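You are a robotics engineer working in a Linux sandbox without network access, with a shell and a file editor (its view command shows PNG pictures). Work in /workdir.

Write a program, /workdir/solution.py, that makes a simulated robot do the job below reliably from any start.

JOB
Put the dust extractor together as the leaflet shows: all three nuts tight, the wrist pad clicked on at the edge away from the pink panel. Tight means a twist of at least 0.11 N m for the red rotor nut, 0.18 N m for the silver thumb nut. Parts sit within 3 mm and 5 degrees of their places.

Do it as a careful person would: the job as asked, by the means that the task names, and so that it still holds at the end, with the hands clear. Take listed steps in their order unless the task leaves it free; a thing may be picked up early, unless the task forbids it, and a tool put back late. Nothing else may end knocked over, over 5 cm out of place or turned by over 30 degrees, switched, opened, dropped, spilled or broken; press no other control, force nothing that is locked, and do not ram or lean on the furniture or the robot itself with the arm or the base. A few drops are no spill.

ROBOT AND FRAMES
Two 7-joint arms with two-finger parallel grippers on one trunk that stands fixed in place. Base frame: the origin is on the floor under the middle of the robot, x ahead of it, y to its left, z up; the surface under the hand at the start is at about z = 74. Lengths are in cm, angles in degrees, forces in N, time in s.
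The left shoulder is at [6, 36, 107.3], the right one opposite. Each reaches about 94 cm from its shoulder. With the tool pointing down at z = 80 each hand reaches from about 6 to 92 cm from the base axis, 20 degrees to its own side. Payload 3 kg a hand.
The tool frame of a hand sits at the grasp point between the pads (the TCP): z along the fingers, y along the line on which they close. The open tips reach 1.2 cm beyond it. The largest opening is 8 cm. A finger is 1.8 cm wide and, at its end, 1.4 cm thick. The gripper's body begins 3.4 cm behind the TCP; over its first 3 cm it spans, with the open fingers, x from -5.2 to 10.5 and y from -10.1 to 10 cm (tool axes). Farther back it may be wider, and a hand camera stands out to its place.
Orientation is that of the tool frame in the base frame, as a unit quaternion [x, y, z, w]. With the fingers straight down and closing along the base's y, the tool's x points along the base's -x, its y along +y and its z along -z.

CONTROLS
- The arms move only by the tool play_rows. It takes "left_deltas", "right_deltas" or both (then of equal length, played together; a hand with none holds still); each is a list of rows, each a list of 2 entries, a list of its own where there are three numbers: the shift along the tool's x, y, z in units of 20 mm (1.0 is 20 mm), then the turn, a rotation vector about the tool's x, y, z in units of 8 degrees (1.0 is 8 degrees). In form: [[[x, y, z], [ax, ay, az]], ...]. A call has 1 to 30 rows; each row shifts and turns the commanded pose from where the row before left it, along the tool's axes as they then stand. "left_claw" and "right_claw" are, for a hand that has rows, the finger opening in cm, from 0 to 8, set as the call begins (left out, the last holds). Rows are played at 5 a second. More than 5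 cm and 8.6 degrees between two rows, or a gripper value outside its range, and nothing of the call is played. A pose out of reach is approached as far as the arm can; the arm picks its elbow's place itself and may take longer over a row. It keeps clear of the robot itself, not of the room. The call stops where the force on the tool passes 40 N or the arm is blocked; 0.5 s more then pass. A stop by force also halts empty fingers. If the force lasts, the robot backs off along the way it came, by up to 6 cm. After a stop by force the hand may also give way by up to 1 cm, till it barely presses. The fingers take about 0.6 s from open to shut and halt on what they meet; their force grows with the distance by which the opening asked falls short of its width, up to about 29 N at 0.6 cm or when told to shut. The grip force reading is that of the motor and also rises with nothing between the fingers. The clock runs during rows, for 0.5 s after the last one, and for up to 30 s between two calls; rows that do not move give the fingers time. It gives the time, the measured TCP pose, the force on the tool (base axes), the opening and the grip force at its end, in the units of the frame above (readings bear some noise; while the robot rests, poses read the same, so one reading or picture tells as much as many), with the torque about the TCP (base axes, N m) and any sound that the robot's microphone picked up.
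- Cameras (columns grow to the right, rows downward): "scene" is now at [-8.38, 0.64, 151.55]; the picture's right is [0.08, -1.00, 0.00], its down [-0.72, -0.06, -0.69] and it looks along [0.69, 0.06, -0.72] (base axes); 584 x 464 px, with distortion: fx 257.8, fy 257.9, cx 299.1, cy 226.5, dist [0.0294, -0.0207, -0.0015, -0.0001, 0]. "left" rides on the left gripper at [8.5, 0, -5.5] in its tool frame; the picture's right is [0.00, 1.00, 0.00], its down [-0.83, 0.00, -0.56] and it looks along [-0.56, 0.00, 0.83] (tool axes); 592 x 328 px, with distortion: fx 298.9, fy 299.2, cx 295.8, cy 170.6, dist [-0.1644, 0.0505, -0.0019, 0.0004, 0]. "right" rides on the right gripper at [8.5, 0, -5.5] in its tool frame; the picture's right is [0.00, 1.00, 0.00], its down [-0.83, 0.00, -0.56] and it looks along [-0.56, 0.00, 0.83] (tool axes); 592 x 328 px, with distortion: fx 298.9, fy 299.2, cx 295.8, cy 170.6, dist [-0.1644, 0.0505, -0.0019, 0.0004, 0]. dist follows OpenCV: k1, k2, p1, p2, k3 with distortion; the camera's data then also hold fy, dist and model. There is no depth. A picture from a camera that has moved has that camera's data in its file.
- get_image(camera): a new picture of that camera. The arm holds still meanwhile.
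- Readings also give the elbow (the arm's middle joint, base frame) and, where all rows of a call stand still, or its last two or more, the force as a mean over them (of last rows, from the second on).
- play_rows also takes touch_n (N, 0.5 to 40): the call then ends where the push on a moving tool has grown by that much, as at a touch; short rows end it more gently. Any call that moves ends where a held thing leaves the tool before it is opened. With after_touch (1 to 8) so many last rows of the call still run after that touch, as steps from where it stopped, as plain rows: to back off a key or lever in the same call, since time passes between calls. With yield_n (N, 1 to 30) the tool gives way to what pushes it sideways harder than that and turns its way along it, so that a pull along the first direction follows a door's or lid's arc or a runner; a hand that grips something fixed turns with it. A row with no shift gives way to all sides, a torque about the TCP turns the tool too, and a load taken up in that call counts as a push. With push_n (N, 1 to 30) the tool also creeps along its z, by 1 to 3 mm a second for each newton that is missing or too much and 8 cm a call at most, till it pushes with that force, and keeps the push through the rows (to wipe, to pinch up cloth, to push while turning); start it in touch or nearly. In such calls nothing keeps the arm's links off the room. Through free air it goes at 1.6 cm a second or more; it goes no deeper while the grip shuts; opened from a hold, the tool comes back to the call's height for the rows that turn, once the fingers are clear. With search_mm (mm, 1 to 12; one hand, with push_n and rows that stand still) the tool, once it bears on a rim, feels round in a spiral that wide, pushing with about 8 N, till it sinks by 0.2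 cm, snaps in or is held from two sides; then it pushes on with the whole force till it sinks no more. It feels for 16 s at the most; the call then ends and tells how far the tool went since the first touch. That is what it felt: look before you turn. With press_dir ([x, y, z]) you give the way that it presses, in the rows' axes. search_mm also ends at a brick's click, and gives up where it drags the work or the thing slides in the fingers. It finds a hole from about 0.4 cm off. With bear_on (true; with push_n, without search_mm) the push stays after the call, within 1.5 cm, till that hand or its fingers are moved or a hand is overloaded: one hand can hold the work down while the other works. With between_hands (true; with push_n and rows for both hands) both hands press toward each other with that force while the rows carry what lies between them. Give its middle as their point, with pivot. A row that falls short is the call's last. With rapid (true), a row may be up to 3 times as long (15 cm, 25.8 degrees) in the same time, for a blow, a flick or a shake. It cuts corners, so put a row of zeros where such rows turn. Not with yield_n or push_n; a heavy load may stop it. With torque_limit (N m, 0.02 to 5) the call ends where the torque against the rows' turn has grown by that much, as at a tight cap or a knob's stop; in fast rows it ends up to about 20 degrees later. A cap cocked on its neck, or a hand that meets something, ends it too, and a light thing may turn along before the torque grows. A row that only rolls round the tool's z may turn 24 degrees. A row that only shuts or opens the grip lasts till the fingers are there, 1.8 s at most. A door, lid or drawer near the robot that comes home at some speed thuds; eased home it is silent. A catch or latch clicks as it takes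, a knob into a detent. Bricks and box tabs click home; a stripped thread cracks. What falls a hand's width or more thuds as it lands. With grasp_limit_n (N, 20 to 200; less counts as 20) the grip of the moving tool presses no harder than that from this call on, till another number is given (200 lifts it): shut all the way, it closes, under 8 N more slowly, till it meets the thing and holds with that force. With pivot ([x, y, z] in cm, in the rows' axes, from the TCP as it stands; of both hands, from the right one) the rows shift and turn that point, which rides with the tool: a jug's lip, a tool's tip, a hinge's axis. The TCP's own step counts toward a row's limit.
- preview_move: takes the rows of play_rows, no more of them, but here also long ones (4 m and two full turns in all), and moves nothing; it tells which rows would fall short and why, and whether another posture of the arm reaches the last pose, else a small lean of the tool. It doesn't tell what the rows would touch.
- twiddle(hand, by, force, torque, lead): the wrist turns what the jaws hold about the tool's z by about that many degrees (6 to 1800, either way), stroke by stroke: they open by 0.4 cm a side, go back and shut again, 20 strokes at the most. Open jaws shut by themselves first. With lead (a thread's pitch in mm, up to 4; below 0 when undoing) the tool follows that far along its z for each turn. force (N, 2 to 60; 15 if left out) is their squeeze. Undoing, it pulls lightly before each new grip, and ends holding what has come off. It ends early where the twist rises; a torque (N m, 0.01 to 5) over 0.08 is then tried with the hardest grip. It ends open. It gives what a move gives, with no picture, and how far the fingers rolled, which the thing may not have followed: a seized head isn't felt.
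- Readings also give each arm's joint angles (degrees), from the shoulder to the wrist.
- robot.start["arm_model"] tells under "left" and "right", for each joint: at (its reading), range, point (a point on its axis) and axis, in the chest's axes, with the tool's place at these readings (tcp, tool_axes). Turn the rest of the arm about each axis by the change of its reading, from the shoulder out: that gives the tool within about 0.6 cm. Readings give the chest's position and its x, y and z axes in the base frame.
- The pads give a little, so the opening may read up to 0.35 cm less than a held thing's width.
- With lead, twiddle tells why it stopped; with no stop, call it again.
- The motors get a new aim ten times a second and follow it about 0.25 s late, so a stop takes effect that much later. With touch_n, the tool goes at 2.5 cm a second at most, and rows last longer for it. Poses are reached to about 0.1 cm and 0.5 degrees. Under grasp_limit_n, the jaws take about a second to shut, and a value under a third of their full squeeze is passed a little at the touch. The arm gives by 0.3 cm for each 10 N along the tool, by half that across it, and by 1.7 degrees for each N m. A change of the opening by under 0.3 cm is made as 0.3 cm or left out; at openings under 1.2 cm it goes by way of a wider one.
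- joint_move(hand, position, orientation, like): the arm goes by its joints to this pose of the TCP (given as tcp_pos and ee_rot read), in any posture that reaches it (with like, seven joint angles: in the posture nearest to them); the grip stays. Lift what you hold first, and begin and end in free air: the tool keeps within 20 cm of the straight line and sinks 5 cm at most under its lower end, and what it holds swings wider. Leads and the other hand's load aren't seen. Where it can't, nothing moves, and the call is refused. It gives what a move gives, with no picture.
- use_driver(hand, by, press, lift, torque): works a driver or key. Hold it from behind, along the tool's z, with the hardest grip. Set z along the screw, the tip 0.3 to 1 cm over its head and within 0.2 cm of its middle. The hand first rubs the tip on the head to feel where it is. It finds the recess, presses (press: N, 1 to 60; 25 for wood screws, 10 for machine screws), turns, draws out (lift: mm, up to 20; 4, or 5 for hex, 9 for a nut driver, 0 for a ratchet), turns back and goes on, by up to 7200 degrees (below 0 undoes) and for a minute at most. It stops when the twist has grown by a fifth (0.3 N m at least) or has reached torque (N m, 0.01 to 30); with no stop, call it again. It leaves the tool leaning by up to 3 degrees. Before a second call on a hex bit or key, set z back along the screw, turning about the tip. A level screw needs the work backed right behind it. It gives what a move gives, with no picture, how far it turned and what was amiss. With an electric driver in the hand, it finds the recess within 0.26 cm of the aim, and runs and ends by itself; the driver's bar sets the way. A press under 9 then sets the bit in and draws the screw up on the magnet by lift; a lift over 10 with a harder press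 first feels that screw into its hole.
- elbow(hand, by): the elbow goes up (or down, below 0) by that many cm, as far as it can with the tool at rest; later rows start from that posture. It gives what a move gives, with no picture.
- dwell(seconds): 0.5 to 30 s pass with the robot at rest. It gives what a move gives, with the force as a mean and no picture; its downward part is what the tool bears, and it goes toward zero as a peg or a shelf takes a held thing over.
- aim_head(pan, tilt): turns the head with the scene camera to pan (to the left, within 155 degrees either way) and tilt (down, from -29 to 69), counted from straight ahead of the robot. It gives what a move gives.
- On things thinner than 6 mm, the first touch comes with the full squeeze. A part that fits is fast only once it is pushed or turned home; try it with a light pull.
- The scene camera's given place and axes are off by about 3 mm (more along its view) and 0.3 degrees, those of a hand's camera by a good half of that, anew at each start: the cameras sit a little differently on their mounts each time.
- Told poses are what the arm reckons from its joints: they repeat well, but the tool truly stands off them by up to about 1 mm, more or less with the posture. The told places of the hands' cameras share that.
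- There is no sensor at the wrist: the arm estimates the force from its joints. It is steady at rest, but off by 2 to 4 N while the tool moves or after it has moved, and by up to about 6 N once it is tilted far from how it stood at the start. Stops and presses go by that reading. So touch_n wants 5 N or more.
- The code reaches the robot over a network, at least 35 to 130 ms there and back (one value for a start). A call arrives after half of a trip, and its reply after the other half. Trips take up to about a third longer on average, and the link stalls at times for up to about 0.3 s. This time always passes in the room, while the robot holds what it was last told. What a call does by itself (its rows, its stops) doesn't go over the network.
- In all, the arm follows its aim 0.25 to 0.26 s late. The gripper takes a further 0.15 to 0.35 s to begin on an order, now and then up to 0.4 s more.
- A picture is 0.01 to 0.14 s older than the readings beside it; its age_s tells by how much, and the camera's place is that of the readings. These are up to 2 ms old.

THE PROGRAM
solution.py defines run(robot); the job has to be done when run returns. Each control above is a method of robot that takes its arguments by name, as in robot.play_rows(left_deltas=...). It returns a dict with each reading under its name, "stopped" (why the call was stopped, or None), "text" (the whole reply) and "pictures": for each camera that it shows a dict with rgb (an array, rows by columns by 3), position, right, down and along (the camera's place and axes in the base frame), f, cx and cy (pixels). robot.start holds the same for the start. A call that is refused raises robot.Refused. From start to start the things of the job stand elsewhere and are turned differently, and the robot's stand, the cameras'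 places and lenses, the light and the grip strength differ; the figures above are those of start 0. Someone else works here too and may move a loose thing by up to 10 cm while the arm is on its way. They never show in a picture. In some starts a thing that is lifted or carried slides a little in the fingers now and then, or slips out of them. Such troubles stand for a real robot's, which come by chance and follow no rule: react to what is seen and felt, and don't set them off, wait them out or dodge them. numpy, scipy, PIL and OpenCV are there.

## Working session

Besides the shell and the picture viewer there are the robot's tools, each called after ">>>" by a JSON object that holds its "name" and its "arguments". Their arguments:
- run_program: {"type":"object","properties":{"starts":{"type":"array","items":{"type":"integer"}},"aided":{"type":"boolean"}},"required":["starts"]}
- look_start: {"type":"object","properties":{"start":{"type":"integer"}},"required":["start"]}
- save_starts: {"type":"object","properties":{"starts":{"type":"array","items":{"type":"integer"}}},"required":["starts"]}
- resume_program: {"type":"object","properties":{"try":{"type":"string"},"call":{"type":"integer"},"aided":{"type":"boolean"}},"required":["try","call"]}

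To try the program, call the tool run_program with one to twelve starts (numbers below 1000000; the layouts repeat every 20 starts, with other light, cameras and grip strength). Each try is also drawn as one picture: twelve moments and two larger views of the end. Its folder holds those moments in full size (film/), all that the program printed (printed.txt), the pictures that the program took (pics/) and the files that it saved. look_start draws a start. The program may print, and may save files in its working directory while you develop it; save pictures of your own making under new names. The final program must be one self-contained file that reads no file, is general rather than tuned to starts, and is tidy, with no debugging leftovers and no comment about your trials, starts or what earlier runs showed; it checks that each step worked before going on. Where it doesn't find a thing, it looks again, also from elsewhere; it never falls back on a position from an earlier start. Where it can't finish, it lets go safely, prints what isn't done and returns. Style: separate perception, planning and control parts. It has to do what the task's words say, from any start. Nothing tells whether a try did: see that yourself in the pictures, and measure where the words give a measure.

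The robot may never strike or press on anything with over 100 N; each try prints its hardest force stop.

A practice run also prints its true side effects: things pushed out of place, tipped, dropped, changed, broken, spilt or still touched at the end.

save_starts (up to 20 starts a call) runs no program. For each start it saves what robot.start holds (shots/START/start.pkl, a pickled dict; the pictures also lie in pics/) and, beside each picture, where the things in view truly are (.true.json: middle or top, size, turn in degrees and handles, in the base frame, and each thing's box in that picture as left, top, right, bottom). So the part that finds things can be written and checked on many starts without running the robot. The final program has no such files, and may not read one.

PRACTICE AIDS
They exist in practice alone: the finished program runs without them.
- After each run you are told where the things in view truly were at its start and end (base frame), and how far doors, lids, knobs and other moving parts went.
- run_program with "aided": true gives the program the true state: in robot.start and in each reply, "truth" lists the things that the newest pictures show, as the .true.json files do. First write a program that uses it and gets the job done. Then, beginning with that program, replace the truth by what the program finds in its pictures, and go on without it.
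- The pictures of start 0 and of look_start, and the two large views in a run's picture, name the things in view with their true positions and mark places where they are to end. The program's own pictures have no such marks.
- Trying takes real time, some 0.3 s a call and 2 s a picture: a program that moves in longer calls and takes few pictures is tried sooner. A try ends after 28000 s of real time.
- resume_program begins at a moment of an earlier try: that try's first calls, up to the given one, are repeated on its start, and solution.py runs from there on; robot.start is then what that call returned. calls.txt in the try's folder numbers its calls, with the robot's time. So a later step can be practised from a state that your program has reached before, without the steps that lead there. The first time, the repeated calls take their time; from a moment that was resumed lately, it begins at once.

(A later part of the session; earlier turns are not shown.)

>>> {"name": "run_program", "arguments": {"starts": [0,1,2,3,4,5,6,7,8,9], "aided": true}}

```text
start 0: the program ran to its end; ended at 104 s after 87 calls; force stops 0; side effects: none; picture: runs/013_start0/film.png
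truly, at the start (base frame, cm): extractor housing middle [73.3, 4.3, 78.6], turned -1.0 degrees; extractor rotor middle [52.2, 27.9, 75.7], turned 28.0 degrees; filter frame middle [73.2, 34.7, 76.2], turned -92.0 degrees; filter cartridge middle [55.7, -10.0, 76.0], turned -179.0 degrees; filter cartridge middle [56.6, -20.6, 76.0], turned -90.0 degrees; extractor grille middle [76.7, -19.7, 75.6], turned -113.0 degrees; red rotor nut middle [49.6, 40.6, 75.3], turned 105.0 degrees; silver thumb nut middle [57.9, 42.7, 75.4], turned -92.0 degrees; silver thumb nut middle [63.2, 45.8, 75.4], turned 10.0 degrees; wrist pad middle [56.6, -28.8, 75.9], turned 0.0 degrees; rotor board middle [65.2, 34.9, 74.4], turned -92.0 degrees; filter board middle [65.6, -20.0, 74.4], turned -90.0 degrees
truly, at the end (base frame, cm): extractor housing middle [73.3, 4.3, 78.6], turned -1.0 degrees; extractor rotor middle [52.2, 27.9, 75.7], turned 28.0 degrees; filter frame middle [73.2, 34.7, 76.2], turned -92.0 degrees; filter cartridge middle [55.7, -10.0, 76.0], turned -179.0 degrees; filter cartridge middle [56.6, -20.6, 76.0], turned -90.0 degrees; extractor grille middle [76.7, -19.7, 75.6], turned -113.0 degrees; red rotor nut middle [49.6, 40.6, 75.3], turned 105.0 degrees; silver thumb nut middle [57.9, 42.7, 75.4], turned -92.0 degrees; silver thumb nut middle [63.2, 45.8, 75.4], turned 10.0 degrees; wrist pad middle [56.6, -28.8, 75.9], turned 0.0 degrees; filter board middle [65.6, -20.0, 74.4], turned -90.0 degrees; purple towel middle [100.1, -23.6, 76.1], its own corners [[107.0, -21.6, 74.3], [102.4, -13.3, 74.3], [91.8, -13.9, 76.6], [90.4, -38.6, 75.3]], 32% lying open; black powder jar middle [74.6, -44.0, 76.1], turned -90.0 degrees; yellow powder jar middle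 [81.1, -44.0, 76.1], turned -90.0 degrees; rotor board middle [65.2, 34.9, 74.4], turned -92.0 degrees; green lacquer bottle middle [87.6, -44.0, 77.4], turned -90.0 degrees
truly, parts that move: door lever turns from 0 (shut) to 40 (open) degrees: -0 at the start, -0 to -0 on the way, -0 at the end

start 1: the program ran to its end; ended at 110 s after 87 calls; force stops 0; side effects: none; picture: runs/013_start1/film.png
truly, at the start (base frame, cm): extractor housing middle [64.1, 0.0, 78.6], turned -9.0 degrees; extractor rotor middle [56.1, 16.6, 75.7], turned 91.0 degrees; filter frame middle [73.9, 24.1, 76.2], turned -87.0 degrees; filter cartridge middle [55.7, -21.1, 76.0], turned -87.0 degrees; filter cartridge middle [56.3, -29.9, 76.0], turned -87.0 degrees; extractor grille middle [73.6, -23.6, 75.6], turned -90.0 degrees; red rotor nut middle [50.1, 32.8, 75.3], turned -54.0 degrees; silver thumb nut middle [58.1, 30.9, 75.4], turned -87.0 degrees; silver thumb nut middle [63.6, 31.2, 75.4], turned -87.0 degrees; wrist pad middle [60.6, -39.5, 75.9], turned -105.0 degrees; filter board middle [65.2, -28.8, 74.4], turned -87.0 degrees; rotor board middle [65.9, 23.8, 74.4], turned -87.0 degrees; door lever middle [23.9, 62.2, 102.1], turned to -0.0 degrees (shut 0.0, open 40.0)
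truly, at the end (base frame, cm): extractor housing middle [64.1, 0.0, 78.6], turned -9.0 degrees; extractor rotor middle [56.1, 16.6, 75.7], turned 91.0 degrees; filter frame middle [73.9, 24.1, 76.2], turned -87.0 degrees; filter cartridge middle [55.7, -21.1, 76.0], turned -87.0 degrees; filter cartridge middle [56.3, -29.9, 76.0], turned -87.0 degrees; extractor grille middle [73.6, -23.6, 75.6], turned -90.0 degrees; red rotor nut middle [50.1, 32.8, 75.3], turned -54.0 degrees; silver thumb nut middle [58.1, 30.9, 75.4], turned -87.0 degrees; silver thumb nut middle [63.6, 31.2, 75.4], turned -87.0 degrees; wrist pad middle [60.6, -39.5, 75.9], turned -105.0 degrees; filter board middle [65.2, -28.8, 74.4], turned -87.0 degrees; rotor board middle [65.9, 23.8, 74.4], turned -87.0 degrees; purple towel middle [100.1, -33.6, 76.1], its own corners [[107.0, -31.6, 74.3], [102.4, -23.3, 74.3], [91.8, -23.9, 76.6], [90.4, -48.6, 75.3]], 32% lying open; black powder jar middle [74.6, -54.0, 76.1], turned -90.0 degrees; yellow powder jar middle [81.1, -54.0, 76.1], turned -90.0 degrees; green lacquer bottle middle [87.6, -54.0, 77.4], turned -90.0 degrees
truly, parts that move: door lever turns from 0 (shut) to 40 (open) degrees: -0 at the start, -0 to -0 on the way, -0 at the end

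start 2: the program ran to its end; ended at 104 s after 87 calls; force stops 0; side effects: none; picture: runs/013_start2/film.png
truly, at the start (base frame, cm): extractor housing middle [71.2, -8.0, 78.6], turned -90.0 degrees; extractor rotor middle [56.9, 15.7, 75.7], turned -11.0 degrees; filter frame middle [78.0, 16.8, 76.2], turned 2.0 degrees; filter cartridge middle [61.5, -24.7, 76.0], turned -92.0 degrees; filter cartridge middle [61.2, -33.5, 76.0], turned -92.0 degrees; extractor grille middle [80.3, -37.1, 75.6], turned -11.0 degrees; red rotor nut middle [57.6, 27.5, 75.3], turned -90.0 degrees; silver thumb nut middle [63.1, 27.5, 75.4], turned -90.0 degrees; silver thumb nut middle [68.7, 29.0, 75.4], turned 40.0 degrees; wrist pad middle [60.9, -41.7, 75.9], turned -2.0 degrees; rotor board middle [70.6, 20.0, 74.4], turned -90.0 degrees; filter board middle [70.2, -33.2, 74.4], turned -92.0 degrees
truly, at the end (base frame, cm): extractor housing middle [71.2, -8.0, 78.6], turned -90.0 degrees; extractor rotor middle [56.9, 15.7, 75.7], turned -11.0 degrees; filter frame middle [78.0, 16.8, 76.2], turned 2.0 degrees; filter cartridge middle [61.5, -24.7, 76.0], turned -92.0 degrees; filter cartridge middle [61.2, -33.5, 76.0], turned -92.0 degrees; extractor grille middle [80.3, -37.1, 75.6], turned -11.0 degrees; red rotor nut middle [57.6, 27.5, 75.3], turned -90.0 degrees; silver thumb nut middle [63.1, 27.5, 75.4], turned -90.0 degrees; silver thumb nut middle [68.7, 29.0, 75.4], turned 40.0 degrees; wrist pad middle [60.9, -41.7, 75.9], turned -2.0 degrees; filter board middle [70.2, -33.2, 74.4], turned -92.0 degrees; black powder jar middle [79.6, -59.0, 76.1], turned -90.0 degrees; yellow powder jar middle [86.1, -59.0, 76.1],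 turned -90.0 degrees; green lacquer bottle middle [92.6, -59.0, 77.4], turned -90.0 degrees; purple towel middle [105.1, -38.6, 76.1], its own corners [[112.0, -36.5, 74.3], [107.4, -28.2, 74.3], [96.8, -28.9, 76.6], [95.4, -53.5, 75.3]], 32% lying open; rotor board middle [70.6, 20.0, 74.4], turned -90.0 degrees
truly, parts that move: door lever turns from 0 (shut) to 40 (open) degrees: -0 at the start, -0 to -0 on the way, -0 at the end

start 3: the program ran to its end; ended at 103 s after 87 calls; force stops 0; side effects: none; picture: runs/013_start3/film.png
truly, at the start (base frame, cm): extractor housing middle [62.9, -1.5, 78.6], turned 5.0 degrees; extractor rotor middle [46.6, 21.5, 75.7], turned -90.0 degrees; filter frame middle [63.6, 25.0, 76.2], turned -90.0 degrees; filter cartridge middle [46.5, -22.0, 76.0], turned -88.0 degrees; filter cartridge middle [46.7, -30.8, 76.0], turned -88.0 degrees; extractor grille middle [69.4, -32.2, 75.6], turned -93.0 degrees; red rotor nut middle [40.5, 32.2, 75.3], turned 123.0 degrees; silver thumb nut middle [48.1, 32.5, 75.4], turned -90.0 degrees; silver thumb nut middle [52.8, 36.6, 75.1], turned -32.0 degrees; wrist pad middle [46.9, -39.0, 75.9], turned 2.0 degrees; rotor board middle [55.6, 25.0, 74.4], turned -90.0 degrees; filter board middle [55.7, -29.9, 74.4], turned -88.0 degrees; dust extractor leaflet middle [86.4, 12.2, 87.3], turned -91.0 degrees
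truly, at the end (base frame, cm): extractor housing middle [62.9, -1.5, 78.6], turned 5.0 degrees; extractor rotor middle [46.6, 21.5, 75.7], turned -90.0 degrees; filter frame middle [63.6, 25.0, 76.2], turned -90.0 degrees; filter cartridge middle [46.5, -22.0, 76.0], turned -88.0 degrees; filter cartridge middle [46.7, -30.8, 76.0], turned -88.0 degrees; extractor grille middle [69.4, -32.2, 75.6], turned -93.0 degrees; red rotor nut middle [40.5, 32.2, 75.3], turned 123.0 degrees; silver thumb nut middle [48.1, 32.5, 75.4], turned -90.0 degrees; silver thumb nut middle [52.8, 36.6, 75.1], turned -32.0 degrees; wrist pad middle [46.9, -39.0, 75.9], turned 2.0 degrees; filter board middle [55.7, -29.9, 74.4], turned -88.0 degrees; rotor board middle [55.6, 25.0, 74.4], turned -90.0 degrees; purple towel middle [90.1, -33.6, 76.1], its own corners [[97.0, -31.6, 74.3], [92.4, -23.3, 74.3], [81.8, -23.9, 76.6], [80.4, -48.6, 75.3]], 32% lying open; yellow powder jar middle [71.1, -54.0, 76.1], turned -90.0 degrees; black powder jar middle [64.6, -54.0, 76.1], turned -90.0 degrees; green lacquer bottle middle [77.6, -54.0, 77.4], turned -90.0 degrees

start 4: the program ran to its end; ended at 106 s after 87 calls; force stops 0; side effects: none; picture: runs/013_start4/film.png
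truly, at the start (base frame, cm): extractor housing middle [68.0, -9.6, 78.6], turned -136.0 degrees; extractor rotor middle [51.1, 10.1, 75.7], turned 177.0 degrees; filter frame middle [73.6, 20.0, 76.2], turned -90.0 degrees; filter cartridge middle [56.6, -26.8, 76.0], turned -90.0 degrees; filter cartridge middle [56.6, -35.6, 76.0], turned -90.0 degrees; extractor grille middle [77.0, -38.2, 75.6], turned 1.0 degrees; red rotor nut middle [50.4, 21.5, 75.3], turned -112.0 degrees; silver thumb nut middle [58.1, 27.5, 75.4], turned -90.0 degrees; silver thumb nut middle [63.6, 27.5, 75.4], turned -90.0 degrees; wrist pad middle [56.6, -43.8, 75.9], turned 0.0 degrees; filter board middle [65.6, -35.0, 74.4], turned -90.0 degrees; rotor board middle [65.6, 20.0, 74.4], turned -90.0 degrees; door lever middle [23.9, 57.2, 102.1], turned to -0.0 degrees (shut 0.0, open 40.0)
truly, at the end (base frame, cm): extractor housing middle [68.0, -9.6, 78.6], turned -136.0 degrees; extractor rotor middle [51.1, 10.1, 75.7], turned 177.0 degrees; filter frame middle [73.6, 20.0, 76.2], turned -90.0 degrees; filter cartridge middle [56.6, -26.8, 76.0], turned -90.0 degrees; filter cartridge middle [56.6, -35.6, 76.0], turned -90.0 degrees; extractor grille middle [77.0, -38.2, 75.6], turned 1.0 degrees; red rotor nut middle [50.4, 21.5, 75.3], turned -112.0 degrees; silver thumb nut middle [58.1, 27.5, 75.4], turned -90.0 degrees; silver thumb nut middle [63.6, 27.5, 75.4], turned -90.0 degrees; wrist pad middle [56.6, -43.8, 75.9], turned 0.0 degrees; filter board middle [65.6, -35.0, 74.4], turned -90.0 degrees; black powder jar middle [74.6, -59.0, 76.1], turned -90.0 degrees; yellow powder jar middle [81.1, -59.0, 76.1], turned -90.0 degrees; green lacquer bottle middle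 [87.6, -59.0, 77.4], turned -90.0 degrees; purple towel middle [100.1, -38.6, 76.1], its own corners [[107.0, -36.6, 74.3], [102.4, -28.3, 74.3], [91.8, -28.9, 76.6], [90.4, -53.6, 75.3]], 32% lying open; rotor board middle [65.6, 20.0, 74.4], turned -90.0 degrees
truly, parts that move: door lever turns from 0 (shut) to 40 (open) degrees: -0 at the start, -0 to -0 on the way, -0 at the end

start 5: the program ran to its end; ended at 102 s after 87 calls; force stops 0; side effects: none; picture: runs/013_start5/film.png
truly, at the start (base frame, cm): extractor housing middle [74.4, 2.6, 78.6], turned -93.0 degrees; extractor rotor middle [56.8, 21.1, 75.7], turned -150.0 degrees; filter frame middle [73.4, 29.6, 76.2], turned -90.0 degrees; filter cartridge middle [56.0, -15.4, 76.0], turned -100.0 degrees; filter cartridge middle [56.6, -25.6, 76.0], turned -90.0 degrees; extractor grille middle [73.6, -25.0, 75.6], turned -90.0 degrees; red rotor nut middle [49.3, 37.5, 75.3], turned -143.0 degrees; silver thumb nut middle [58.0, 37.3, 75.4], turned -90.0 degrees; silver thumb nut middle [62.3, 40.3, 75.4], turned -126.0 degrees; wrist pad middle [56.6, -33.8, 75.9], turned 0.0 degrees; rotor board middle [65.4, 29.7, 74.4], turned -90.0 degrees; filter board middle [65.6, -25.0, 74.4], turned -90.0 degrees; door lever middle [23.8, 67.2, 102.1], turned to -0.0 degrees (shut 0.0, open 40.0)
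truly, at the end (base frame, cm): extractor housing middle [74.4, 2.6, 78.6], turned -93.0 degrees; extractor rotor middle [56.8, 21.1, 75.7], turned -150.0 degrees; filter frame middle [73.4, 29.6, 76.2], turned -90.0 degrees; filter cartridge middle [56.0, -15.4, 76.0], turned -100.0 degrees; filter cartridge middle [56.6, -25.6, 76.0], turned -90.0 degrees; extractor grille middle [73.6, -25.0, 75.6], turned -90.0 degrees; red rotor nut middle [49.3, 37.5, 75.3], turned -143.0 degrees; silver thumb nut middle [58.0, 37.3, 75.4], turned -90.0 degrees; silver thumb nut middle [62.3, 40.3, 75.4], turned -126.0 degrees; wrist pad middle [56.6, -33.8, 75.9], turned 0.0 degrees; filter board middle [65.6, -25.0, 74.4], turned -90.0 degrees; rotor board middle [65.4, 29.7, 74.4], turned -90.0 degrees; black powder jar middle [74.6, -49.0, 76.1], turned -90.0 degrees; yellow powder jar middle [81.1, -49.0, 76.1], turned -90.0 degrees; purple towel middle [100.1, -28.6, 76.1], its own corners [[107.0, -26.5, 74.3], [102.4, -18.2, 74.3], [91.8, -18.9, 76.6], [90.4, -43.5, 75.3]], 32% lying open; green lacquer bottle middle [87.6, -49.0, 77.4], turned -90.0 degrees
truly, parts that move: door lever turns from 0 (shut) to 40 (open) degrees: -0 at the start, -0 to -0 on the way, -0 at the end

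start 6: the program ran to its end; ended at 102 s after 87 calls; force stops 0; side effects: none; picture: runs/013_start6/film.png
truly, at the start (base frame, cm): extractor housing middle [70.3, -9.0, 78.6], turned 92.0 degrees; extractor rotor middle [50.3, 13.5, 75.7], turned -136.0 degrees; filter frame middle [73.6, 20.0, 76.2], turned -90.0 degrees; filter cartridge middle [58.4, -27.4, 76.0], turned -88.0 degrees; filter cartridge middle [56.6, -35.6, 76.0], turned -90.0 degrees; extractor grille middle [73.6, -35.0, 75.6], turned -90.0 degrees; red rotor nut middle [49.3, 26.0, 75.3], turned 63.0 degrees; silver thumb nut middle [58.1, 27.5, 75.4], turned -90.0 degrees; silver thumb nut middle [63.6, 27.5, 75.4], turned -90.0 degrees; wrist pad middle [56.6, -43.8, 75.9], turned 0.0 degrees; rotor board middle [65.6, 20.0, 74.4], turned -90.0 degrees; filter board middle [65.6, -35.0, 74.4], turned -90.0 degrees
truly, at the end (base frame, cm): extractor housing middle [70.3, -9.0, 78.6], turned 92.0 degrees; extractor rotor middle [50.3, 13.5, 75.7], turned -136.0 degrees; filter frame middle [73.6, 20.0, 76.2], turned -90.0 degrees; filter cartridge middle [58.4, -27.4, 76.0], turned -88.0 degrees; filter cartridge middle [56.6, -35.6, 76.0], turned -90.0 degrees; extractor grille middle [73.6, -35.0, 75.6], turned -90.0 degrees; red rotor nut middle [49.3, 26.0, 75.3], turned 63.0 degrees; silver thumb nut middle [58.1, 27.5, 75.4], turned -90.0 degrees; silver thumb nut middle [63.6, 27.5, 75.4], turned -90.0 degrees; wrist pad middle [56.6, -43.8, 75.9], turned 0.0 degrees; filter board middle [65.6, -35.0, 74.4], turned -90.0 degrees; rotor board middle [65.6, 20.0, 74.4], turned -90.0 degrees; black powder jar middle [74.6, -59.0, 76.1], turned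 -90.0 degrees; yellow powder jar middle [81.1, -59.0, 76.1], turned -90.0 degrees; purple towel middle [100.1, -38.6, 76.1], its own corners [[107.0, -36.6, 74.3], [102.4, -28.3, 74.3], [91.8, -28.9, 76.6], [90.4, -53.6, 75.3]], 32% lying open; green lacquer bottle middle [87.6, -59.0, 77.4], turned -90.0 degrees
truly, parts that move: door lever turns from 0 (shut) to 40 (open) degrees: -0 at the start, -0 to -0 on the way, -0 at the end

start 7: the program ran to its end; ended at 108 s after 87 calls; force stops 0; side effects: none; picture: runs/013_start7/film.png
truly, at the start (base frame, cm): extractor housing middle [68.0, -7.9, 78.6], turned -178.0 degrees; extractor rotor middle [57.6, 12.9, 75.7], turned 76.0 degrees; filter frame middle [73.3, 17.7, 76.2], turned -91.0 degrees; filter cartridge middle [56.3, -24.0, 76.0], turned 170.0 degrees; filter cartridge middle [56.8, -35.4, 76.0], turned -89.0 degrees; extractor grille middle [76.2, -38.4, 75.6], turned 3.0 degrees; red rotor nut middle [53.5, 29.6, 75.0], turned 10.0 degrees; silver thumb nut middle [57.9, 25.4, 75.4], turned -91.0 degrees; silver thumb nut middle [63.4, 25.4, 75.4], turned -91.0 degrees; wrist pad middle [57.0, -43.6, 75.9], turned 1.0 degrees; filter board middle [65.8, -34.6, 74.4], turned -89.0 degrees; rotor board middle [65.3, 17.8, 74.4], turned -91.0 degrees; door lever middle [23.8, 57.2, 102.1], turned to -0.0 degrees (shut 0.0, open 40.0)
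truly, at the end (base frame, cm): extractor housing middle [68.0, -7.9, 78.6], turned -178.0 degrees; extractor rotor middle [57.6, 12.9, 75.7], turned 76.0 degrees; filter frame middle [73.3, 17.7, 76.2], turned -91.0 degrees; filter cartridge middle [56.3, -24.0, 76.0], turned 170.0 degrees; filter cartridge middle [56.8, -35.4, 76.0], turned -89.0 degrees; extractor grille middle [76.2, -38.4, 75.6], turned 3.0 degrees; red rotor nut middle [53.5, 29.6, 75.0], turned 10.0 degrees; silver thumb nut middle [57.9, 25.4, 75.4], turned -91.0 degrees; silver thumb nut middle [63.4, 25.4, 75.4], turned -91.0 degrees; wrist pad middle [57.0, -43.6, 75.9], turned 1.0 degrees; filter board middle [65.8, -34.6, 74.4], turned -89.0 degrees; black powder jar middle [74.6, -59.0, 76.1], turned -90.0 degrees; yellow powder jar middle [81.1, -59.0, 76.1], turned -90.0 degrees; green lacquer bottle middle [87.6, -59.0, 77.4], turned -90.0 degrees; purple towel middle [100.1, -38.6, 76.1], its own corners [[107.0, -36.5, 74.3], [102.4, -28.2, 74.3], [91.8, -28.9, 76.6], [90.4, -53.5, 75.3]], 32% lying open; rotor board middle [65.3, 17.8, 74.4], turned -91.0 degrees
truly, parts that move: door lever turns from 0 (shut) to 40 (open) degrees: -0 at the start, -0 to -0 on the way, -0 at the end

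start 8: the program ran to its end; ended at 111 s after 87 calls; force stops 0; side effects: none; picture: runs/013_start8/film.png
truly, at the start (base frame, cm): extractor housing middle [52.2, 3.9, 78.6], turned -54.0 degrees; extractor rotor middle [37.7, 27.3, 75.7], turned 128.0 degrees; filter frame middle [58.3, 30.2, 76.2], turned -92.0 degrees; filter cartridge middle [42.2, -15.0, 76.0], turned -91.0 degrees; filter cartridge middle [42.5, -25.1, 76.0], turned -80.0 degrees; extractor grille middle [59.0, -23.6, 75.6], turned -91.0 degrees; red rotor nut middle [34.1, 42.1, 75.1], turned 144.0 degrees; silver thumb nut middle [43.0, 38.1, 75.4], turned -92.0 degrees; silver thumb nut middle [48.5, 37.9, 75.4], turned -92.0 degrees; wrist pad middle [41.8, -32.0, 75.9], turned -1.0 degrees; rotor board middle [50.3, 30.4, 74.4], turned -92.0 degrees; filter board middle [51.0, -23.4, 74.4], turned -91.0 degrees; dust extractor leaflet middle [84.8, 7.6, 87.3], turned -101.0 degrees
truly, at the end (base frame, cm): extractor housing middle [52.2, 3.9, 78.6], turned -54.0 degrees; filter frame middle [58.3, 30.2, 76.2], turned -92.0 degrees; filter cartridge middle [42.2, -15.0, 76.0], turned -91.0 degrees; filter cartridge middle [42.5, -25.1, 76.0], turned -80.0 degrees; extractor grille middle [59.0, -23.6, 75.6], turned -91.0 degrees; red rotor nut middle [34.1, 42.1, 75.1], turned 144.0 degrees; silver thumb nut middle [43.0, 38.1, 75.4], turned -92.0 degrees; silver thumb nut middle [48.5, 37.9, 75.4], turned -92.0 degrees; wrist pad middle [41.8, -32.0, 75.9], turned -1.0 degrees; filter board middle [51.0, -23.4, 74.4], turned -91.0 degrees; rotor board middle [50.3, 30.4, 74.4], turned -92.0 degrees; black powder jar middle [59.6, -49.0, 76.1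], turned -90.0 degrees; yellow powder jar middle [66.1, -49.0, 76.1], turned -90.0 degrees; purple towel middle [85.1, -28.6, 76.1], its own corners [[92.0, -26.5, 74.3], [87.4, -18.2, 74.3], [76.8, -18.9, 76.6], [75.4, -43.5, 75.3]], 32% lying open; green lacquer bottle middle [72.6, -49.0, 77.4], turned -90.0 degrees; purple powder jar middle [59.6, -55.5, 76.1], turned -90.0 degrees
truly, parts that move: door lever turns from 0 (shut) to 40 (open) degrees: -0 at the start, -0 to -0 on the way, -0 at the end

start 9: the program ran to its end; ended at 103 s after 87 calls; force stops 0; side effects: none; picture: runs/013_start9/film.png
truly, at the start (base frame, cm): extractor housing middle [67.2, 2.6, 78.6], turned 90.0 degrees; extractor rotor middle [59.6, 24.7, 75.7], turned -2.0 degrees; filter frame middle [78.6, 30.0, 76.2], turned -90.0 degrees; filter cartridge middle [62.7, -15.7, 76.0], turned -91.0 degrees; filter cartridge middle [62.6, -24.5, 76.0], turned -91.0 degrees; extractor grille middle [81.9, -26.7, 75.6], turned 88.0 degrees; red rotor nut middle [55.5, 37.5, 75.3], turned 135.0 degrees; silver thumb nut middle [63.1, 37.5, 75.4], turned -90.0 degrees; silver thumb nut middle [68.6, 37.5, 75.4], turned -90.0 degrees; wrist pad middle [67.3, -34.4, 75.9], turned 45.0 degrees; rotor board middle [70.6, 30.0, 74.4], turned -90.0 degrees; door lever middle [28.9, 67.2, 102.1], turned to -0.0 degrees (shut 0.0, open 40.0)
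truly, at the end (base frame, cm): extractor housing middle [67.2, 2.6, 78.6], turned 90.0 degrees; extractor rotor middle [59.6, 24.7, 75.7], turned -2.0 degrees; filter frame middle [78.6, 30.0, 76.2], turned -90.0 degrees; filter cartridge middle [62.7, -15.7, 76.0], turned -91.0 degrees; filter cartridge middle [62.6, -24.5, 76.0], turned -91.0 degrees; extractor grille middle [81.9, -26.7, 75.6], turned 88.0 degrees; red rotor nut middle [55.5, 37.5, 75.3], turned 135.0 degrees; silver thumb nut middle [63.1, 37.5, 75.4], turned -90.0 degrees; wrist pad middle [67.3, -34.4, 75.9], turned 45.0 degrees; filter board middle [71.6, -24.1, 74.4], turned -91.0 degrees; black powder jar middle [79.6, -49.0, 76.1], turned -90.0 degrees; yellow powder jar middle [86.1, -49.0, 76.1], turned -90.0 degrees; purple towel middle [105.1, -28.6, 76.1], its own corners [[112.0, -26.6, 74.3], [107.4, -18.3, 74.3], [96.8, -18.9, 76.6], [95.4, -43.6, 75.3]], 32% lying open; green lacquer bottle middle [92.6, -49.0, 77.4], turned -90.0 degrees; rotor board middle [70.6, 30.0, 74.4], turned -90.0 degrees; red lacquer bottle middle [99.1, -49.0, 77.4], turned -90.0 degrees
truly, parts that move: door lever turns from 0 (shut) to 40 (open) degrees: -0 at the start, -0 to -0 on the way, -0 at the end
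```

```bash
cd /workdir; for d in runs/013_*; do echo $d $(head -1 $d/log.txt) $(tail -1 $d/log.txt); done; cat runs/013_start9/log.txt | awk '{print}' | grep -v "err \[ *-\?0\.[01]\?[0-9]\? " | cut -c1-200 | head -20
```

```text
runs/013_start0 start 18:55:43 [57.52, 37.13, 99.51] [59.73, -2.21, 105.85] end 18:58:37
runs/013_start1 start 18:56:31 [50.6, 32.1, 106.52] [61.34, -20.7, 105.39] end 18:59:23
runs/013_start2 start 18:55:46 [60.46, 23.38, 103.37] [53.0, -21.08, 99.69] end 18:58:43
runs/013_start3 start 18:55:49 [52.0, 28.2, 101.62] [52.19, -17.22, 102.71] end 18:58:44
runs/013_start4 start 18:57:09 [48.02, 22.58, 106.36] [49.34, -20.94, 100.41] end 18:59:45
runs/013_start5 start 18:57:08 [47.85, 30.27, 100.13] [57.53, -9.82, 107.55] end 18:59:43
runs/013_start6 start 18:56:28 [51.68, 19.09, 106.64] [50.05, -15.04, 100.68] end 18:59:15
runs/013_start7 start 18:56:29 [48.03, 28.88, 103.07] [57.48, -22.0, 104.06] end 18:59:23
runs/013_start8 start 18:56:28 [53.22, 43.54, 108.54] [56.73, -3.97, 106.51] end 18:59:13
runs/013_start9 start 18:55:44 [56.5, 36.95, 105.65] [40.64, -5.44, 106.39] end 18:58:35
start 18:55:44 [56.5, 36.95, 105.65] [40.64, -5.44, 106.39]
both [0.   0.04 0.  ] [-0.02  0.07  0.1 ] 1.6 None [12.61, 33.58, 139.21] [11.89, -34.8, 139.39]
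both [-0.02 -0.04 -0.08] [-0.01 -0.18 -0.09] 3.3 None [28.1, 32.19, 131.09] [27.11, -31.19, 131.7]
both [ 0.11 -0.01 -0.05] [ 0.14  0.12 -0.13] 6.2 None [8.1, 34.61, 139.9] [2.21, -38.79, 139.61]
end 18:58:35
```

>>> {"name": "run_program", "arguments": {"starts": [10,11,12,13,14,15,16,17,18,19], "aided": true}}

```text
start 10: the program ran to its end; ended at 110 s after 87 calls; force stops 0; side effects: none; picture: runs/014_start10/film.png
truly, at the start (base frame, cm): extractor housing middle [68.2, -4.3, 78.6], turned 65.0 degrees; extractor rotor middle [56.8, 18.7, 75.7], turned -13.0 degrees; filter frame middle [78.3, 20.3, 76.2], turned -94.0 degrees; filter cartridge middle [61.4, -24.3, 76.0], turned -27.0 degrees; filter cartridge middle [61.6, -35.6, 76.0], turned -90.0 degrees; extractor grille middle [78.6, -35.0, 75.6], turned -90.0 degrees; red rotor nut middle [53.2, 31.9, 74.5], turned 146.0 degrees; silver thumb nut middle [63.3, 28.7, 75.4], turned -94.0 degrees; silver thumb nut middle [68.6, 26.1, 75.4], turned -138.0 degrees; wrist pad middle [61.6, -43.8, 75.9], turned 0.0 degrees; rotor board middle [70.3, 20.8, 74.4], turned -94.0 degrees; filter board middle [70.6, -35.0, 74.4], turned -90.0 degrees; door lever middle [28.9, 57.2, 102.1], turned to -0.0 degrees (shut 0.0, open 40.0)
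truly, at the end (base frame, cm): extractor housing middle [68.2, -4.3, 78.6], turned 65.0 degrees; extractor rotor middle [56.8, 18.7, 75.7], turned -13.0 degrees; filter frame middle [78.3, 20.3, 76.2], turned -94.0 degrees; filter cartridge middle [61.4, -24.3, 76.0], turned -27.0 degrees; filter cartridge middle [61.6, -35.6, 76.0], turned -90.0 degrees; extractor grille middle [78.6, -35.0, 75.6], turned -90.0 degrees; red rotor nut middle [53.2, 31.9, 74.5], turned 146.0 degrees; silver thumb nut middle [63.3, 28.7, 75.4], turned -94.0 degrees; silver thumb nut middle [68.6, 26.1, 75.4], turned -138.0 degrees; wrist pad middle [61.6, -43.8, 75.9], turned 0.0 degrees; filter board middle [70.6, -35.0, 74.4], turned -90.0 degrees; black powder jar middle [79.6, -59.0, 76.1], turned -90.0 degrees; yellow powder jar middle [86.1, -59.0, 76.1], turned -90.0 degrees; rotor board middle [70.3, 20.8, 74.4], turned -94.0 degrees; purple towel middle [105.1, -38.6, 76.1], its own corners [[112.0, -36.6, 74.3], [107.4, -28.3, 74.3], [96.8, -28.9, 76.6], [95.4, -53.6, 75.3]], 32% lying open; green lacquer bottle middle [92.6, -59.0, 77.4], turned -90.0 degrees
truly, parts that move: door lever turns from 0 (shut) to 40 (open) degrees: -0 at the start, -0 to -0 on the way, -0 at the end

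start 11: the program ran to its end; ended at 110 s after 87 calls; force stops 0; side effects: none; picture: runs/014_start11/film.png
truly, at the start (base frame, cm): extractor housing middle [73.6, -5.8, 78.6], turned -92.0 degrees; extractor rotor middle [59.3, 13.5, 75.7], turned -139.0 degrees; filter frame middle [78.7, 19.3, 76.2], turned -92.0 degrees; filter cartridge middle [62.0, -23.7, 76.0], turned -31.0 degrees; filter cartridge middle [60.9, -35.7, 76.0], turned -88.0 degrees; extractor grille middle [80.7, -38.2, 75.6], turned -70.0 degrees; red rotor nut middle [55.9, 25.3, 75.3], turned 17.0 degrees; silver thumb nut middle [63.4, 27.2, 75.4], turned -92.0 degrees; silver thumb nut middle [68.0, 31.2, 75.1], turned -121.0 degrees; wrist pad middle [63.6, -45.0, 75.9], turned -134.0 degrees; rotor board middle [70.7, 19.5, 74.4], turned -92.0 degrees; door lever middle [28.8, 57.2, 102.1], turned to -0.0 degrees (shut 0.0, open 40.0); filter board middle [69.8, -34.8, 74.4], turned -88.0 degrees
truly, at the end (base frame, cm): extractor housing middle [73.6, -5.8, 78.6], turned -92.0 degrees; extractor rotor middle [59.3, 13.5, 75.7], turned -139.0 degrees; filter frame middle [78.7, 19.3, 76.2], turned -92.0 degrees; filter cartridge middle [62.0, -23.7, 76.0], turned -31.0 degrees; filter cartridge middle [60.9, -35.7, 76.0], turned -88.0 degrees; extractor grille middle [80.7, -38.2, 75.6], turned -70.0 degrees; red rotor nut middle [55.9, 25.3, 75.3], turned 17.0 degrees; silver thumb nut middle [63.4, 27.2, 75.4], turned -92.0 degrees; silver thumb nut middle [68.0, 31.2, 75.1], turned -121.0 degrees; wrist pad middle [63.6, -45.0, 75.9], turned -134.0 degrees; filter board middle [69.8, -34.8, 74.4], turned -88.0 degrees; black powder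 jar middle [79.6, -59.0, 76.1], turned -90.0 degrees; yellow powder jar middle [86.1, -59.0, 76.1], turned -90.0 degrees; green lacquer bottle middle [92.6, -59.0, 77.4], turned -90.0 degrees; purple towel middle [105.1, -38.6, 76.1], its own corners [[112.0, -36.5, 74.3], [107.4, -28.2, 74.3], [96.8, -28.9, 76.6], [95.4, -53.5, 75.3]], 32% lying open; purple powder jar middle [79.6, -65.5, 76.1], turned -90.0 degrees
truly, parts that move: door lever turns from 0 (shut) to 40 (open) degrees: -0 at the start, -0 to -0 on the way, -0 at the end

start 12: the program ran to its end; ended at 105 s after 87 calls; force stops 0; side effects: none; picture: runs/014_start12/film.png
truly, at the start (base frame, cm): extractor housing middle [65.6, -1.7, 78.6], turned 8.0 degrees; extractor rotor middle [47.9, 23.2, 75.7], turned 11.0 degrees; filter frame middle [68.6, 25.0, 76.2], turned -90.0 degrees; filter cartridge middle [50.8, -19.9, 76.0], turned 133.0 degrees; filter cartridge middle [51.5, -29.7, 76.0], turned -93.0 degrees; extractor grille middle [68.6, -26.4, 75.6], turned 102.0 degrees; red rotor nut middle [47.6, 32.5, 75.3], turned -90.0 degrees; silver thumb nut middle [53.1, 32.5, 75.4], turned -90.0 degrees; silver thumb nut middle [58.7, 33.8, 75.4], turned -93.0 degrees; wrist pad middle [51.0, -37.9, 75.9], turned -3.0 degrees; rotor board middle [60.6, 25.0, 74.4], turned -90.0 degrees; filter board middle [60.5, -29.6, 74.4], turned -93.0 degrees; dust extractor leaflet middle [92.8, 9.2, 87.3], turned -89.0 degrees
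truly, at the end (base frame, cm): extractor housing middle [65.6, -1.7, 78.6], turned 8.0 degrees; extractor rotor middle [47.9, 23.2, 75.7], turned 11.0 degrees; filter frame middle [68.6, 25.0, 76.2], turned -90.0 degrees; filter cartridge middle [50.8, -19.9, 76.0], turned 133.0 degrees; filter cartridge middle [51.5, -29.7, 76.0], turned -93.0 degrees; extractor grille middle [68.6, -26.4, 75.6], turned 102.0 degrees; red rotor nut middle [47.6, 32.5, 75.3], turned -90.0 degrees; silver thumb nut middle [53.1, 32.5, 75.4], turned -90.0 degrees; silver thumb nut middle [58.7, 33.8, 75.4], turned -93.0 degrees; wrist pad middle [51.0, -37.9, 75.9], turned -3.0 degrees; filter board middle [60.5, -29.6, 74.4], turned -93.0 degrees; rotor board middle [60.6, 25.0, 74.4], turned -90.0 degrees; purple towel middle [95.1, -33.6, 76.1], its own corners [[102.0, -31.6, 74.3], [97.4, -23.3, 74.3], [86.8, -23.9, 76.6], [85.4, -48.6, 75.3]], 32% lying open; black powder jar middle [69.6, -54.0, 76.1], turned -90.0 degrees; yellow powder jar middle [76.1, -54.0, 76.1], turned -90.0 degrees; green lacquer bottle middle [82.6, -54.0, 77.4], turned -90.0 degrees

start 13: the program ran to its end; ended at 101 s after 87 calls; force stops 0; side effects: none; picture: runs/014_start13/film.png
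truly, at the start (base frame, cm): extractor housing middle [56.9, -1.7, 78.6], turned -100.0 degrees; extractor rotor middle [41.6, 23.2, 75.7], turned 176.0 degrees; filter frame middle [61.3, 27.7, 76.2], turned 92.0 degrees; filter cartridge middle [40.6, -18.7, 76.0], turned 12.0 degrees; filter cartridge middle [41.6, -30.6, 76.0], turned -90.0 degrees; extractor grille middle [60.8, -34.2, 75.6], turned 121.0 degrees; red rotor nut middle [34.2, 34.3, 75.3], turned -134.0 degrees; silver thumb nut middle [43.1, 32.5, 75.4], turned -90.0 degrees; silver thumb nut middle [48.6, 32.5, 75.4], turned -90.0 degrees; wrist pad middle [41.6, -38.8, 75.9], turned 0.0 degrees; rotor board middle [50.6, 25.0, 74.4], turned -90.0 degrees; filter board middle [50.6, -30.0, 74.4], turned -90.0 degrees
truly, at the end (base frame, cm): extractor housing middle [56.9, -1.7, 78.6], turned -100.0 degrees; filter frame middle [61.3, 27.7, 76.2], turned 92.0 degrees; filter cartridge middle [40.6, -18.7, 76.0], turned 12.0 degrees; filter cartridge middle [41.6, -30.6, 76.0], turned -90.0 degrees; extractor grille middle [60.8, -34.2, 75.6], turned 121.0 degrees; wrist pad middle [41.6, -38.8, 75.9], turned 0.0 degrees; filter board middle [50.6, -30.0, 74.4], turned -90.0 degrees; rotor board middle [50.6, 25.0, 74.4], turned -90.0 degrees; black powder jar middle [59.6, -54.0, 76.1], turned -90.0 degrees; yellow powder jar middle [66.1, -54.0, 76.1], turned -90.0 degrees; green lacquer bottle middle [72.6, -54.0, 77.4], turned -90.0 degrees; purple towel middle [85.1, -33.6, 76.1], its own corners [[92.0, -31.6, 74.3], [87.4, -23.3, 74.3], [76.8, -23.9, 76.6], [75.4, -48.6, 75.3]], 32% lying open; purple powder jar middle [59.6, -60.5, 76.1], turned -90.0 degrees; red lacquer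 bottle middle [79.1, -54.0, 77.4], turned -90.0 degrees; beige powder jar middle [66.1, -60.5, 76.1], turned -90.0 degrees; orange lacquer bottle middle [72.6, -60.5, 77.4], turned -90.0 degrees

start 14: the program ran to its end; ended at 103 s after 87 calls; force stops 0; side effects: none; picture: runs/014_start14/film.png
truly, at the start (base frame, cm): extractor housing middle [69.0, -7.0, 78.6], turned 169.0 degrees; extractor rotor middle [50.6, 14.2, 75.7], turned 145.0 degrees; filter frame middle [75.4, 14.1, 76.2], turned 86.0 degrees; filter cartridge middle [55.3, -24.9, 76.0], turned 127.0 degrees; filter cartridge middle [56.6, -35.6, 76.0], turned -90.0 degrees; extractor grille middle [73.6, -35.0, 75.6], turned -90.0 degrees; red rotor nut middle [49.6, 24.9, 75.3], turned -165.0 degrees; silver thumb nut middle [58.0, 25.6, 75.4], turned -95.0 degrees; silver thumb nut middle [67.1, 27.4, 75.4], turned 143.0 degrees; wrist pad middle [56.6, -43.8, 75.9], turned 0.0 degrees; filter board middle [65.6, -35.0, 74.4], turned -90.0 degrees; rotor board middle [64.8, 17.4, 74.4], turned -95.0 degrees; door lever middle [23.8, 57.2, 102.1], turned to -0.0 degrees (shut 0.0, open 40.0)
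truly, at the end (base frame, cm): extractor housing middle [69.0, -7.0, 78.6], turned 169.0 degrees; extractor rotor middle [50.6, 14.2, 75.7], turned 145.0 degrees; filter frame middle [75.4, 14.1, 76.2], turned 86.0 degrees; filter cartridge middle [55.3, -24.9, 76.0], turned 127.0 degrees; filter cartridge middle [56.6, -35.6, 76.0], turned -90.0 degrees; extractor grille middle [73.6, -35.0, 75.6], turned -90.0 degrees; red rotor nut middle [49.6, 24.9, 75.3], turned -165.0 degrees; silver thumb nut middle [58.0, 25.6, 75.4], turned -95.0 degrees; silver thumb nut middle [67.1, 27.4, 75.4], turned 143.0 degrees; wrist pad middle [56.6, -43.8, 75.9], turned 0.0 degrees; filter board middle [65.6, -35.0, 74.4], turned -90.0 degrees; rotor board middle [64.8, 17.4, 74.4], turned -95.0 degrees; black powder jar middle [74.6, -59.0, 76.1], turned -90.0 degrees; yellow powder jar middle [81.1, -59.0, 76.1], turned -90.0 degrees; purple towel middle [100.1, -38.6, 76.1], its own corners [[107.0, -36.5, 74.3], [102.4, -28.2, 74.3], [91.8, -28.9, 76.6], [90.4, -53.5, 75.3]], 32% lying open; green lacquer bottle middle [87.6, -59.0, 77.4], turned -90.0 degrees
truly, parts that move: door lever turns from 0 (shut) to 40 (open) degrees: -0 at the start, -0 to -0 on the way, -0 at the end

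start 15: the program ran to its end; ended at 98 s after 87 calls; force stops 0; side effects: none; picture: runs/014_start15/film.png
truly, at the start (base frame, cm): extractor housing middle [67.7, -3.4, 78.6], turned -67.0 degrees; extractor rotor middle [46.2, 14.7, 75.7], turned -103.0 degrees; filter frame middle [68.6, 25.0, 76.2], turned -90.0 degrees; filter cartridge middle [51.6, -21.8, 76.0], turned -90.0 degrees; filter cartridge middle [51.6, -30.6, 76.0], turned -90.0 degrees; extractor grille middle [68.9, -24.8, 75.6], turned -5.0 degrees; red rotor nut middle [50.0, 25.6, 75.3], turned 34.0 degrees; silver thumb nut middle [53.1, 32.5, 75.4], turned -90.0 degrees; silver thumb nut middle [58.6, 32.5, 75.4], turned -90.0 degrees; wrist pad middle [51.6, -38.8, 75.9], turned 0.0 degrees; rotor board middle [60.6, 25.0, 74.4], turned -90.0 degrees; filter board middle [60.6, -30.0, 74.4], turned -90.0 degrees
truly, at the end (base frame, cm): extractor housing middle [67.7, -3.4, 78.6], turned -67.0 degrees; extractor rotor middle [46.2, 14.7, 75.7], turned -103.0 degrees; filter frame middle [68.6, 25.0, 76.2], turned -90.0 degrees; filter cartridge middle [51.6, -21.8, 76.0], turned -90.0 degrees; filter cartridge middle [51.6, -30.6, 76.0], turned -90.0 degrees; extractor grille middle [68.9, -24.8, 75.6], turned -5.0 degrees; red rotor nut middle [50.0, 25.6, 75.3], turned 34.0 degrees; silver thumb nut middle [53.1, 32.5, 75.4], turned -90.0 degrees; silver thumb nut middle [58.6, 32.5, 75.4], turned -90.0 degrees; wrist pad middle [51.6, -38.8, 75.9], turned 0.0 degrees; filter board middle [60.6, -30.0, 74.4], turned -90.0 degrees; rotor board middle [60.6, 25.0, 74.4], turned -90.0 degrees; purple towel middle [95.1, -33.6, 76.1], its own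 corners [[102.0, -31.5, 74.3], [97.4, -23.2, 74.3], [86.8, -23.9, 76.6], [85.4, -48.5, 75.3]], 32% lying open; black powder jar middle [69.6, -54.0, 76.1], turned -90.0 degrees; yellow powder jar middle [76.1, -54.0, 76.1], turned -90.0 degrees; green lacquer bottle middle [82.6, -54.0, 77.4], turned -90.0 degrees

start 16: the program ran to its end; ended at 98 s after 87 calls; force stops 0; side effects: none; picture: runs/014_start16/film.png
truly, at the start (base frame, cm): extractor housing middle [60.5, 1.0, 78.6], turned 15.0 degrees; extractor rotor middle [45.3, 22.6, 75.7], turned -39.0 degrees; filter frame middle [64.0, 30.5, 76.2], turned -88.0 degrees; filter cartridge middle [45.3, -16.1, 76.0], turned 101.0 degrees; filter cartridge middle [46.7, -25.8, 76.0], turned -90.0 degrees; extractor grille middle [63.7, -25.2, 75.6], turned -90.0 degrees; red rotor nut middle [38.4, 40.7, 75.0], turned 66.0 degrees; silver thumb nut middle [48.2, 37.4, 75.4], turned -88.0 degrees; silver thumb nut middle [53.7, 37.6, 75.4], turned -88.0 degrees; wrist pad middle [46.7, -34.0, 75.9], turned 0.0 degrees; filter board middle [55.7, -25.2, 74.4], turned -90.0 degrees; rotor board middle [56.0, 30.2, 74.4], turned -88.0 degrees; dust extractor leaflet middle [87.3, 6.8, 87.3], turned -89.0 degrees; door lever middle [13.8, 67.2, 102.1], turned to -0.0 degrees (shut 0.0, open 40.0)
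truly, at the end (base frame, cm): extractor housing middle [60.5, 1.0, 78.6], turned 15.0 degrees; extractor rotor middle [45.3, 22.6, 75.7], turned -39.0 degrees; filter frame middle [64.0, 30.5, 76.2], turned -88.0 degrees; filter cartridge middle [45.3, -16.1, 76.0], turned 101.0 degrees; filter cartridge middle [46.7, -25.8, 76.0], turned -90.0 degrees; extractor grille middle [63.7, -25.2, 75.6], turned -90.0 degrees; red rotor nut middle [38.4, 40.7, 75.0], turned 66.0 degrees; silver thumb nut middle [48.2, 37.4, 75.4], turned -88.0 degrees; silver thumb nut middle [53.7, 37.6, 75.4], turned -88.0 degrees; wrist pad middle [46.7, -34.0, 75.9], turned 0.0 degrees; filter board middle [55.7, -25.2, 74.4], turned -90.0 degrees; rotor board middle [56.0, 30.2, 74.4], turned -88.0 degrees; black powder jar middle [64.6, -49.0, 76.1], turned -90.0 degrees; yellow powder jar middle [71.1, -49.0, 76.1], turned -90.0 degrees; purple towel middle [90.1, -28.6, 76.1], its own corners [[97.0, -26.5, 74.3], [92.4, -18.2, 74.3], [81.8, -18.9, 76.6], [80.4, -43.5, 75.3]], 32% lying open; green lacquer bottle middle [77.6, -49.0, 77.4], turned -90.0 degrees
truly, parts that move: door lever turns from 0 (shut) to 40 (open) degrees: -0 at the start, -0 to -0 on the way, -0 at the end

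start 17: the program ran to its end; ended at 108 s after 87 calls; force stops 0; side effects: none; picture: runs/014_start17/film.png
truly, at the start (base frame, cm): extractor housing middle [61.6, -6.2, 78.6], turned 30.0 degrees; extractor rotor middle [54.8, 14.1, 75.7], turned 139.0 degrees; filter frame middle [73.6, 20.0, 76.2], turned -90.0 degrees; filter cartridge middle [55.8, -25.3, 76.0], turned -88.0 degrees; filter cartridge middle [56.1, -34.1, 76.0], turned -88.0 degrees; extractor grille middle [76.7, -37.2, 75.6], turned -69.0 degrees; red rotor nut middle [50.9, 30.7, 75.3], turned 8.0 degrees; silver thumb nut middle [58.1, 27.5, 75.4], turned -90.0 degrees; silver thumb nut middle [63.6, 27.5, 75.4], turned -90.0 degrees; wrist pad middle [56.4, -42.3, 75.9], turned 2.0 degrees; filter board middle [65.1, -33.2, 74.4], turned -88.0 degrees; rotor board middle [65.6, 20.0, 74.4], turned -90.0 degrees
truly, at the end (base frame, cm): extractor housing middle [61.6, -6.2, 78.6], turned 30.0 degrees; extractor rotor middle [54.8, 14.1, 75.7], turned 139.0 degrees; filter frame middle [73.6, 20.0, 76.2], turned -90.0 degrees; filter cartridge middle [55.8, -25.3, 76.0], turned -88.0 degrees; filter cartridge middle [56.1, -34.1, 76.0], turned -88.0 degrees; extractor grille middle [76.7, -37.2, 75.6], turned -69.0 degrees; red rotor nut middle [50.9, 30.7, 75.3], turned 8.0 degrees; silver thumb nut middle [51.4, 25.7, 75.4], turned -94.0 degrees; silver thumb nut middle [63.6, 27.5, 75.4], turned -90.0 degrees; wrist pad middle [56.4, -42.3, 75.9], turned 2.0 degrees; filter board middle [65.1, -33.2, 74.4], turned -88.0 degrees; black powder jar middle [74.6, -59.0, 76.1], turned -90.0 degrees; yellow powder jar middle [81.1, -59.0, 76.1],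 turned -90.0 degrees; purple towel middle [100.1, -38.6, 76.1], its own corners [[107.0, -36.5, 74.3], [102.4, -28.2, 74.3], [91.8, -28.9, 76.6], [90.4, -53.5, 75.3]], 32% lying open; rotor board middle [65.6, 20.0, 74.4], turned -90.0 degrees; green lacquer bottle middle [87.6, -59.0, 77.4], turned -90.0 degrees
truly, parts that move: door lever turns from 0 (shut) to 40 (open) degrees: -0 at the start, -0 to -0 on the way, -0 at the end

start 18: the program ran to its end; ended at 101 s after 87 calls; force stops 0; side effects: none; picture: runs/014_start18/film.png
truly, at the start (base frame, cm): extractor housing middle [60.9, -4.8, 78.6], turned 160.0 degrees; extractor rotor middle [45.4, 19.8, 75.7], turned -129.0 degrees; filter frame middle [68.8, 16.8, 76.2], turned 102.0 degrees; filter cartridge middle [51.6, -21.8, 76.0], turned -90.0 degrees; filter cartridge middle [51.6, -30.6, 76.0], turned -90.0 degrees; extractor grille middle [69.2, -32.3, 75.6], turned -104.0 degrees; red rotor nut middle [46.8, 36.5, 75.1], turned 108.0 degrees; silver thumb nut middle [53.1, 32.5, 75.4], turned -90.0 degrees; silver thumb nut middle [63.3, 33.1, 75.4], turned -28.0 degrees; wrist pad middle [51.6, -38.8, 75.9], turned 0.0 degrees; rotor board middle [60.6, 25.0, 74.4], turned -90.0 degrees; filter board middle [60.6, -30.0, 74.4], turned -90.0 degrees; dust extractor leaflet middle [93.3, 3.0, 87.3], turned -93.0 degrees
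truly, at the end (base frame, cm): extractor housing middle [60.9, -4.8, 78.6], turned 160.0 degrees; extractor rotor middle [45.4, 19.8, 75.7], turned -129.0 degrees; filter frame middle [68.8, 16.8, 76.2], turned 102.0 degrees; filter cartridge middle [51.6, -21.8, 76.0], turned -90.0 degrees; filter cartridge middle [51.6, -30.6, 76.0], turned -90.0 degrees; extractor grille middle [69.2, -32.3, 75.6], turned -104.0 degrees; red rotor nut middle [46.8, 36.5, 75.1], turned 108.0 degrees; silver thumb nut middle [53.1, 32.5, 75.4], turned -90.0 degrees; silver thumb nut middle [63.3, 33.1, 75.4], turned -28.0 degrees; wrist pad middle [51.6, -38.8, 75.9], turned 0.0 degrees; filter board middle [60.6, -30.0, 74.4], turned -90.0 degrees; rotor board middle [60.6, 25.0, 74.4], turned -90.0 degrees; black powder jar middle [69.6, -54.0, 76.1], turned -90.0 degrees; yellow powder jar middle [76.1, -54.0, 76.1], turned -90.0 degrees; green lacquer bottle middle [82.6, -54.0, 77.4], turned -90.0 degrees; purple towel middle [95.1, -33.6, 76.1], its own corners [[102.0, -31.5, 74.3], [97.4, -23.2, 74.3], [86.8, -23.9, 76.6], [85.4, -48.5, 75.3]], 32% lying open

start 19: the program ran to its end; ended at 103 s after 87 calls; force stops 0; side effects: none; picture: runs/014_start19/film.png
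truly, at the start (base frame, cm): extractor housing middle [65.7, -7.0, 78.6], turned -163.0 degrees; extractor rotor middle [53.1, 13.2, 75.6], turned -65.0 degrees; filter frame middle [74.4, 26.2, 76.2], turned -87.0 degrees; filter cartridge middle [56.6, -21.8, 76.0], turned -90.0 degrees; filter cartridge middle [56.6, -30.6, 76.0], turned -90.0 degrees; extractor grille middle [73.6, -30.0, 75.6], turned -90.0 degrees; red rotor nut middle [50.3, 25.6, 75.3], turned -116.0 degrees; silver thumb nut middle [58.5, 32.9, 75.4], turned -87.0 degrees; silver thumb nut middle [64.0, 33.1, 75.4], turned -87.0 degrees; wrist pad middle [56.6, -38.8, 75.9], turned 0.0 degrees; rotor board middle [66.4, 25.8, 74.4], turned -87.0 degrees; filter board middle [65.6, -30.0, 74.4], turned -90.0 degrees
truly, at the end (base frame, cm): extractor housing middle [65.7, -7.0, 78.6], turned -163.0 degrees; extractor rotor middle [53.1, 13.2, 75.6], turned -65.0 degrees; filter frame middle [74.4, 26.2, 76.2], turned -87.0 degrees; filter cartridge middle [56.6, -21.8, 76.0], turned -90.0 degrees; filter cartridge middle [56.6, -30.6, 76.0], turned -90.0 degrees; extractor grille middle [73.6, -30.0, 75.6], turned -90.0 degrees; red rotor nut middle [50.3, 25.6, 75.3], turned -116.0 degrees; silver thumb nut middle [58.5, 32.9, 75.4], turned -87.0 degrees; silver thumb nut middle [64.0, 33.1, 75.4], turned -87.0 degrees; wrist pad middle [56.6, -38.8, 75.9], turned 0.0 degrees; filter board middle [65.6, -30.0, 74.4], turned -90.0 degrees; rotor board middle [66.4, 25.8, 74.4], turned -87.0 degrees; black powder jar middle [74.6, -54.0, 76.1], turned -90.0 degrees; yellow powder jar middle [81.1, -54.0, 76.1], turned -90.0 degrees; purple towel middle [100.1, -33.6, 76.1], its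 own corners [[107.0, -31.5, 74.3], [102.4, -23.2, 74.3], [91.8, -23.9, 76.6], [90.4, -48.5, 75.3]], 32% lying open; green lacquer bottle middle [87.6, -54.0, 77.4], turned -90.0 degrees
```

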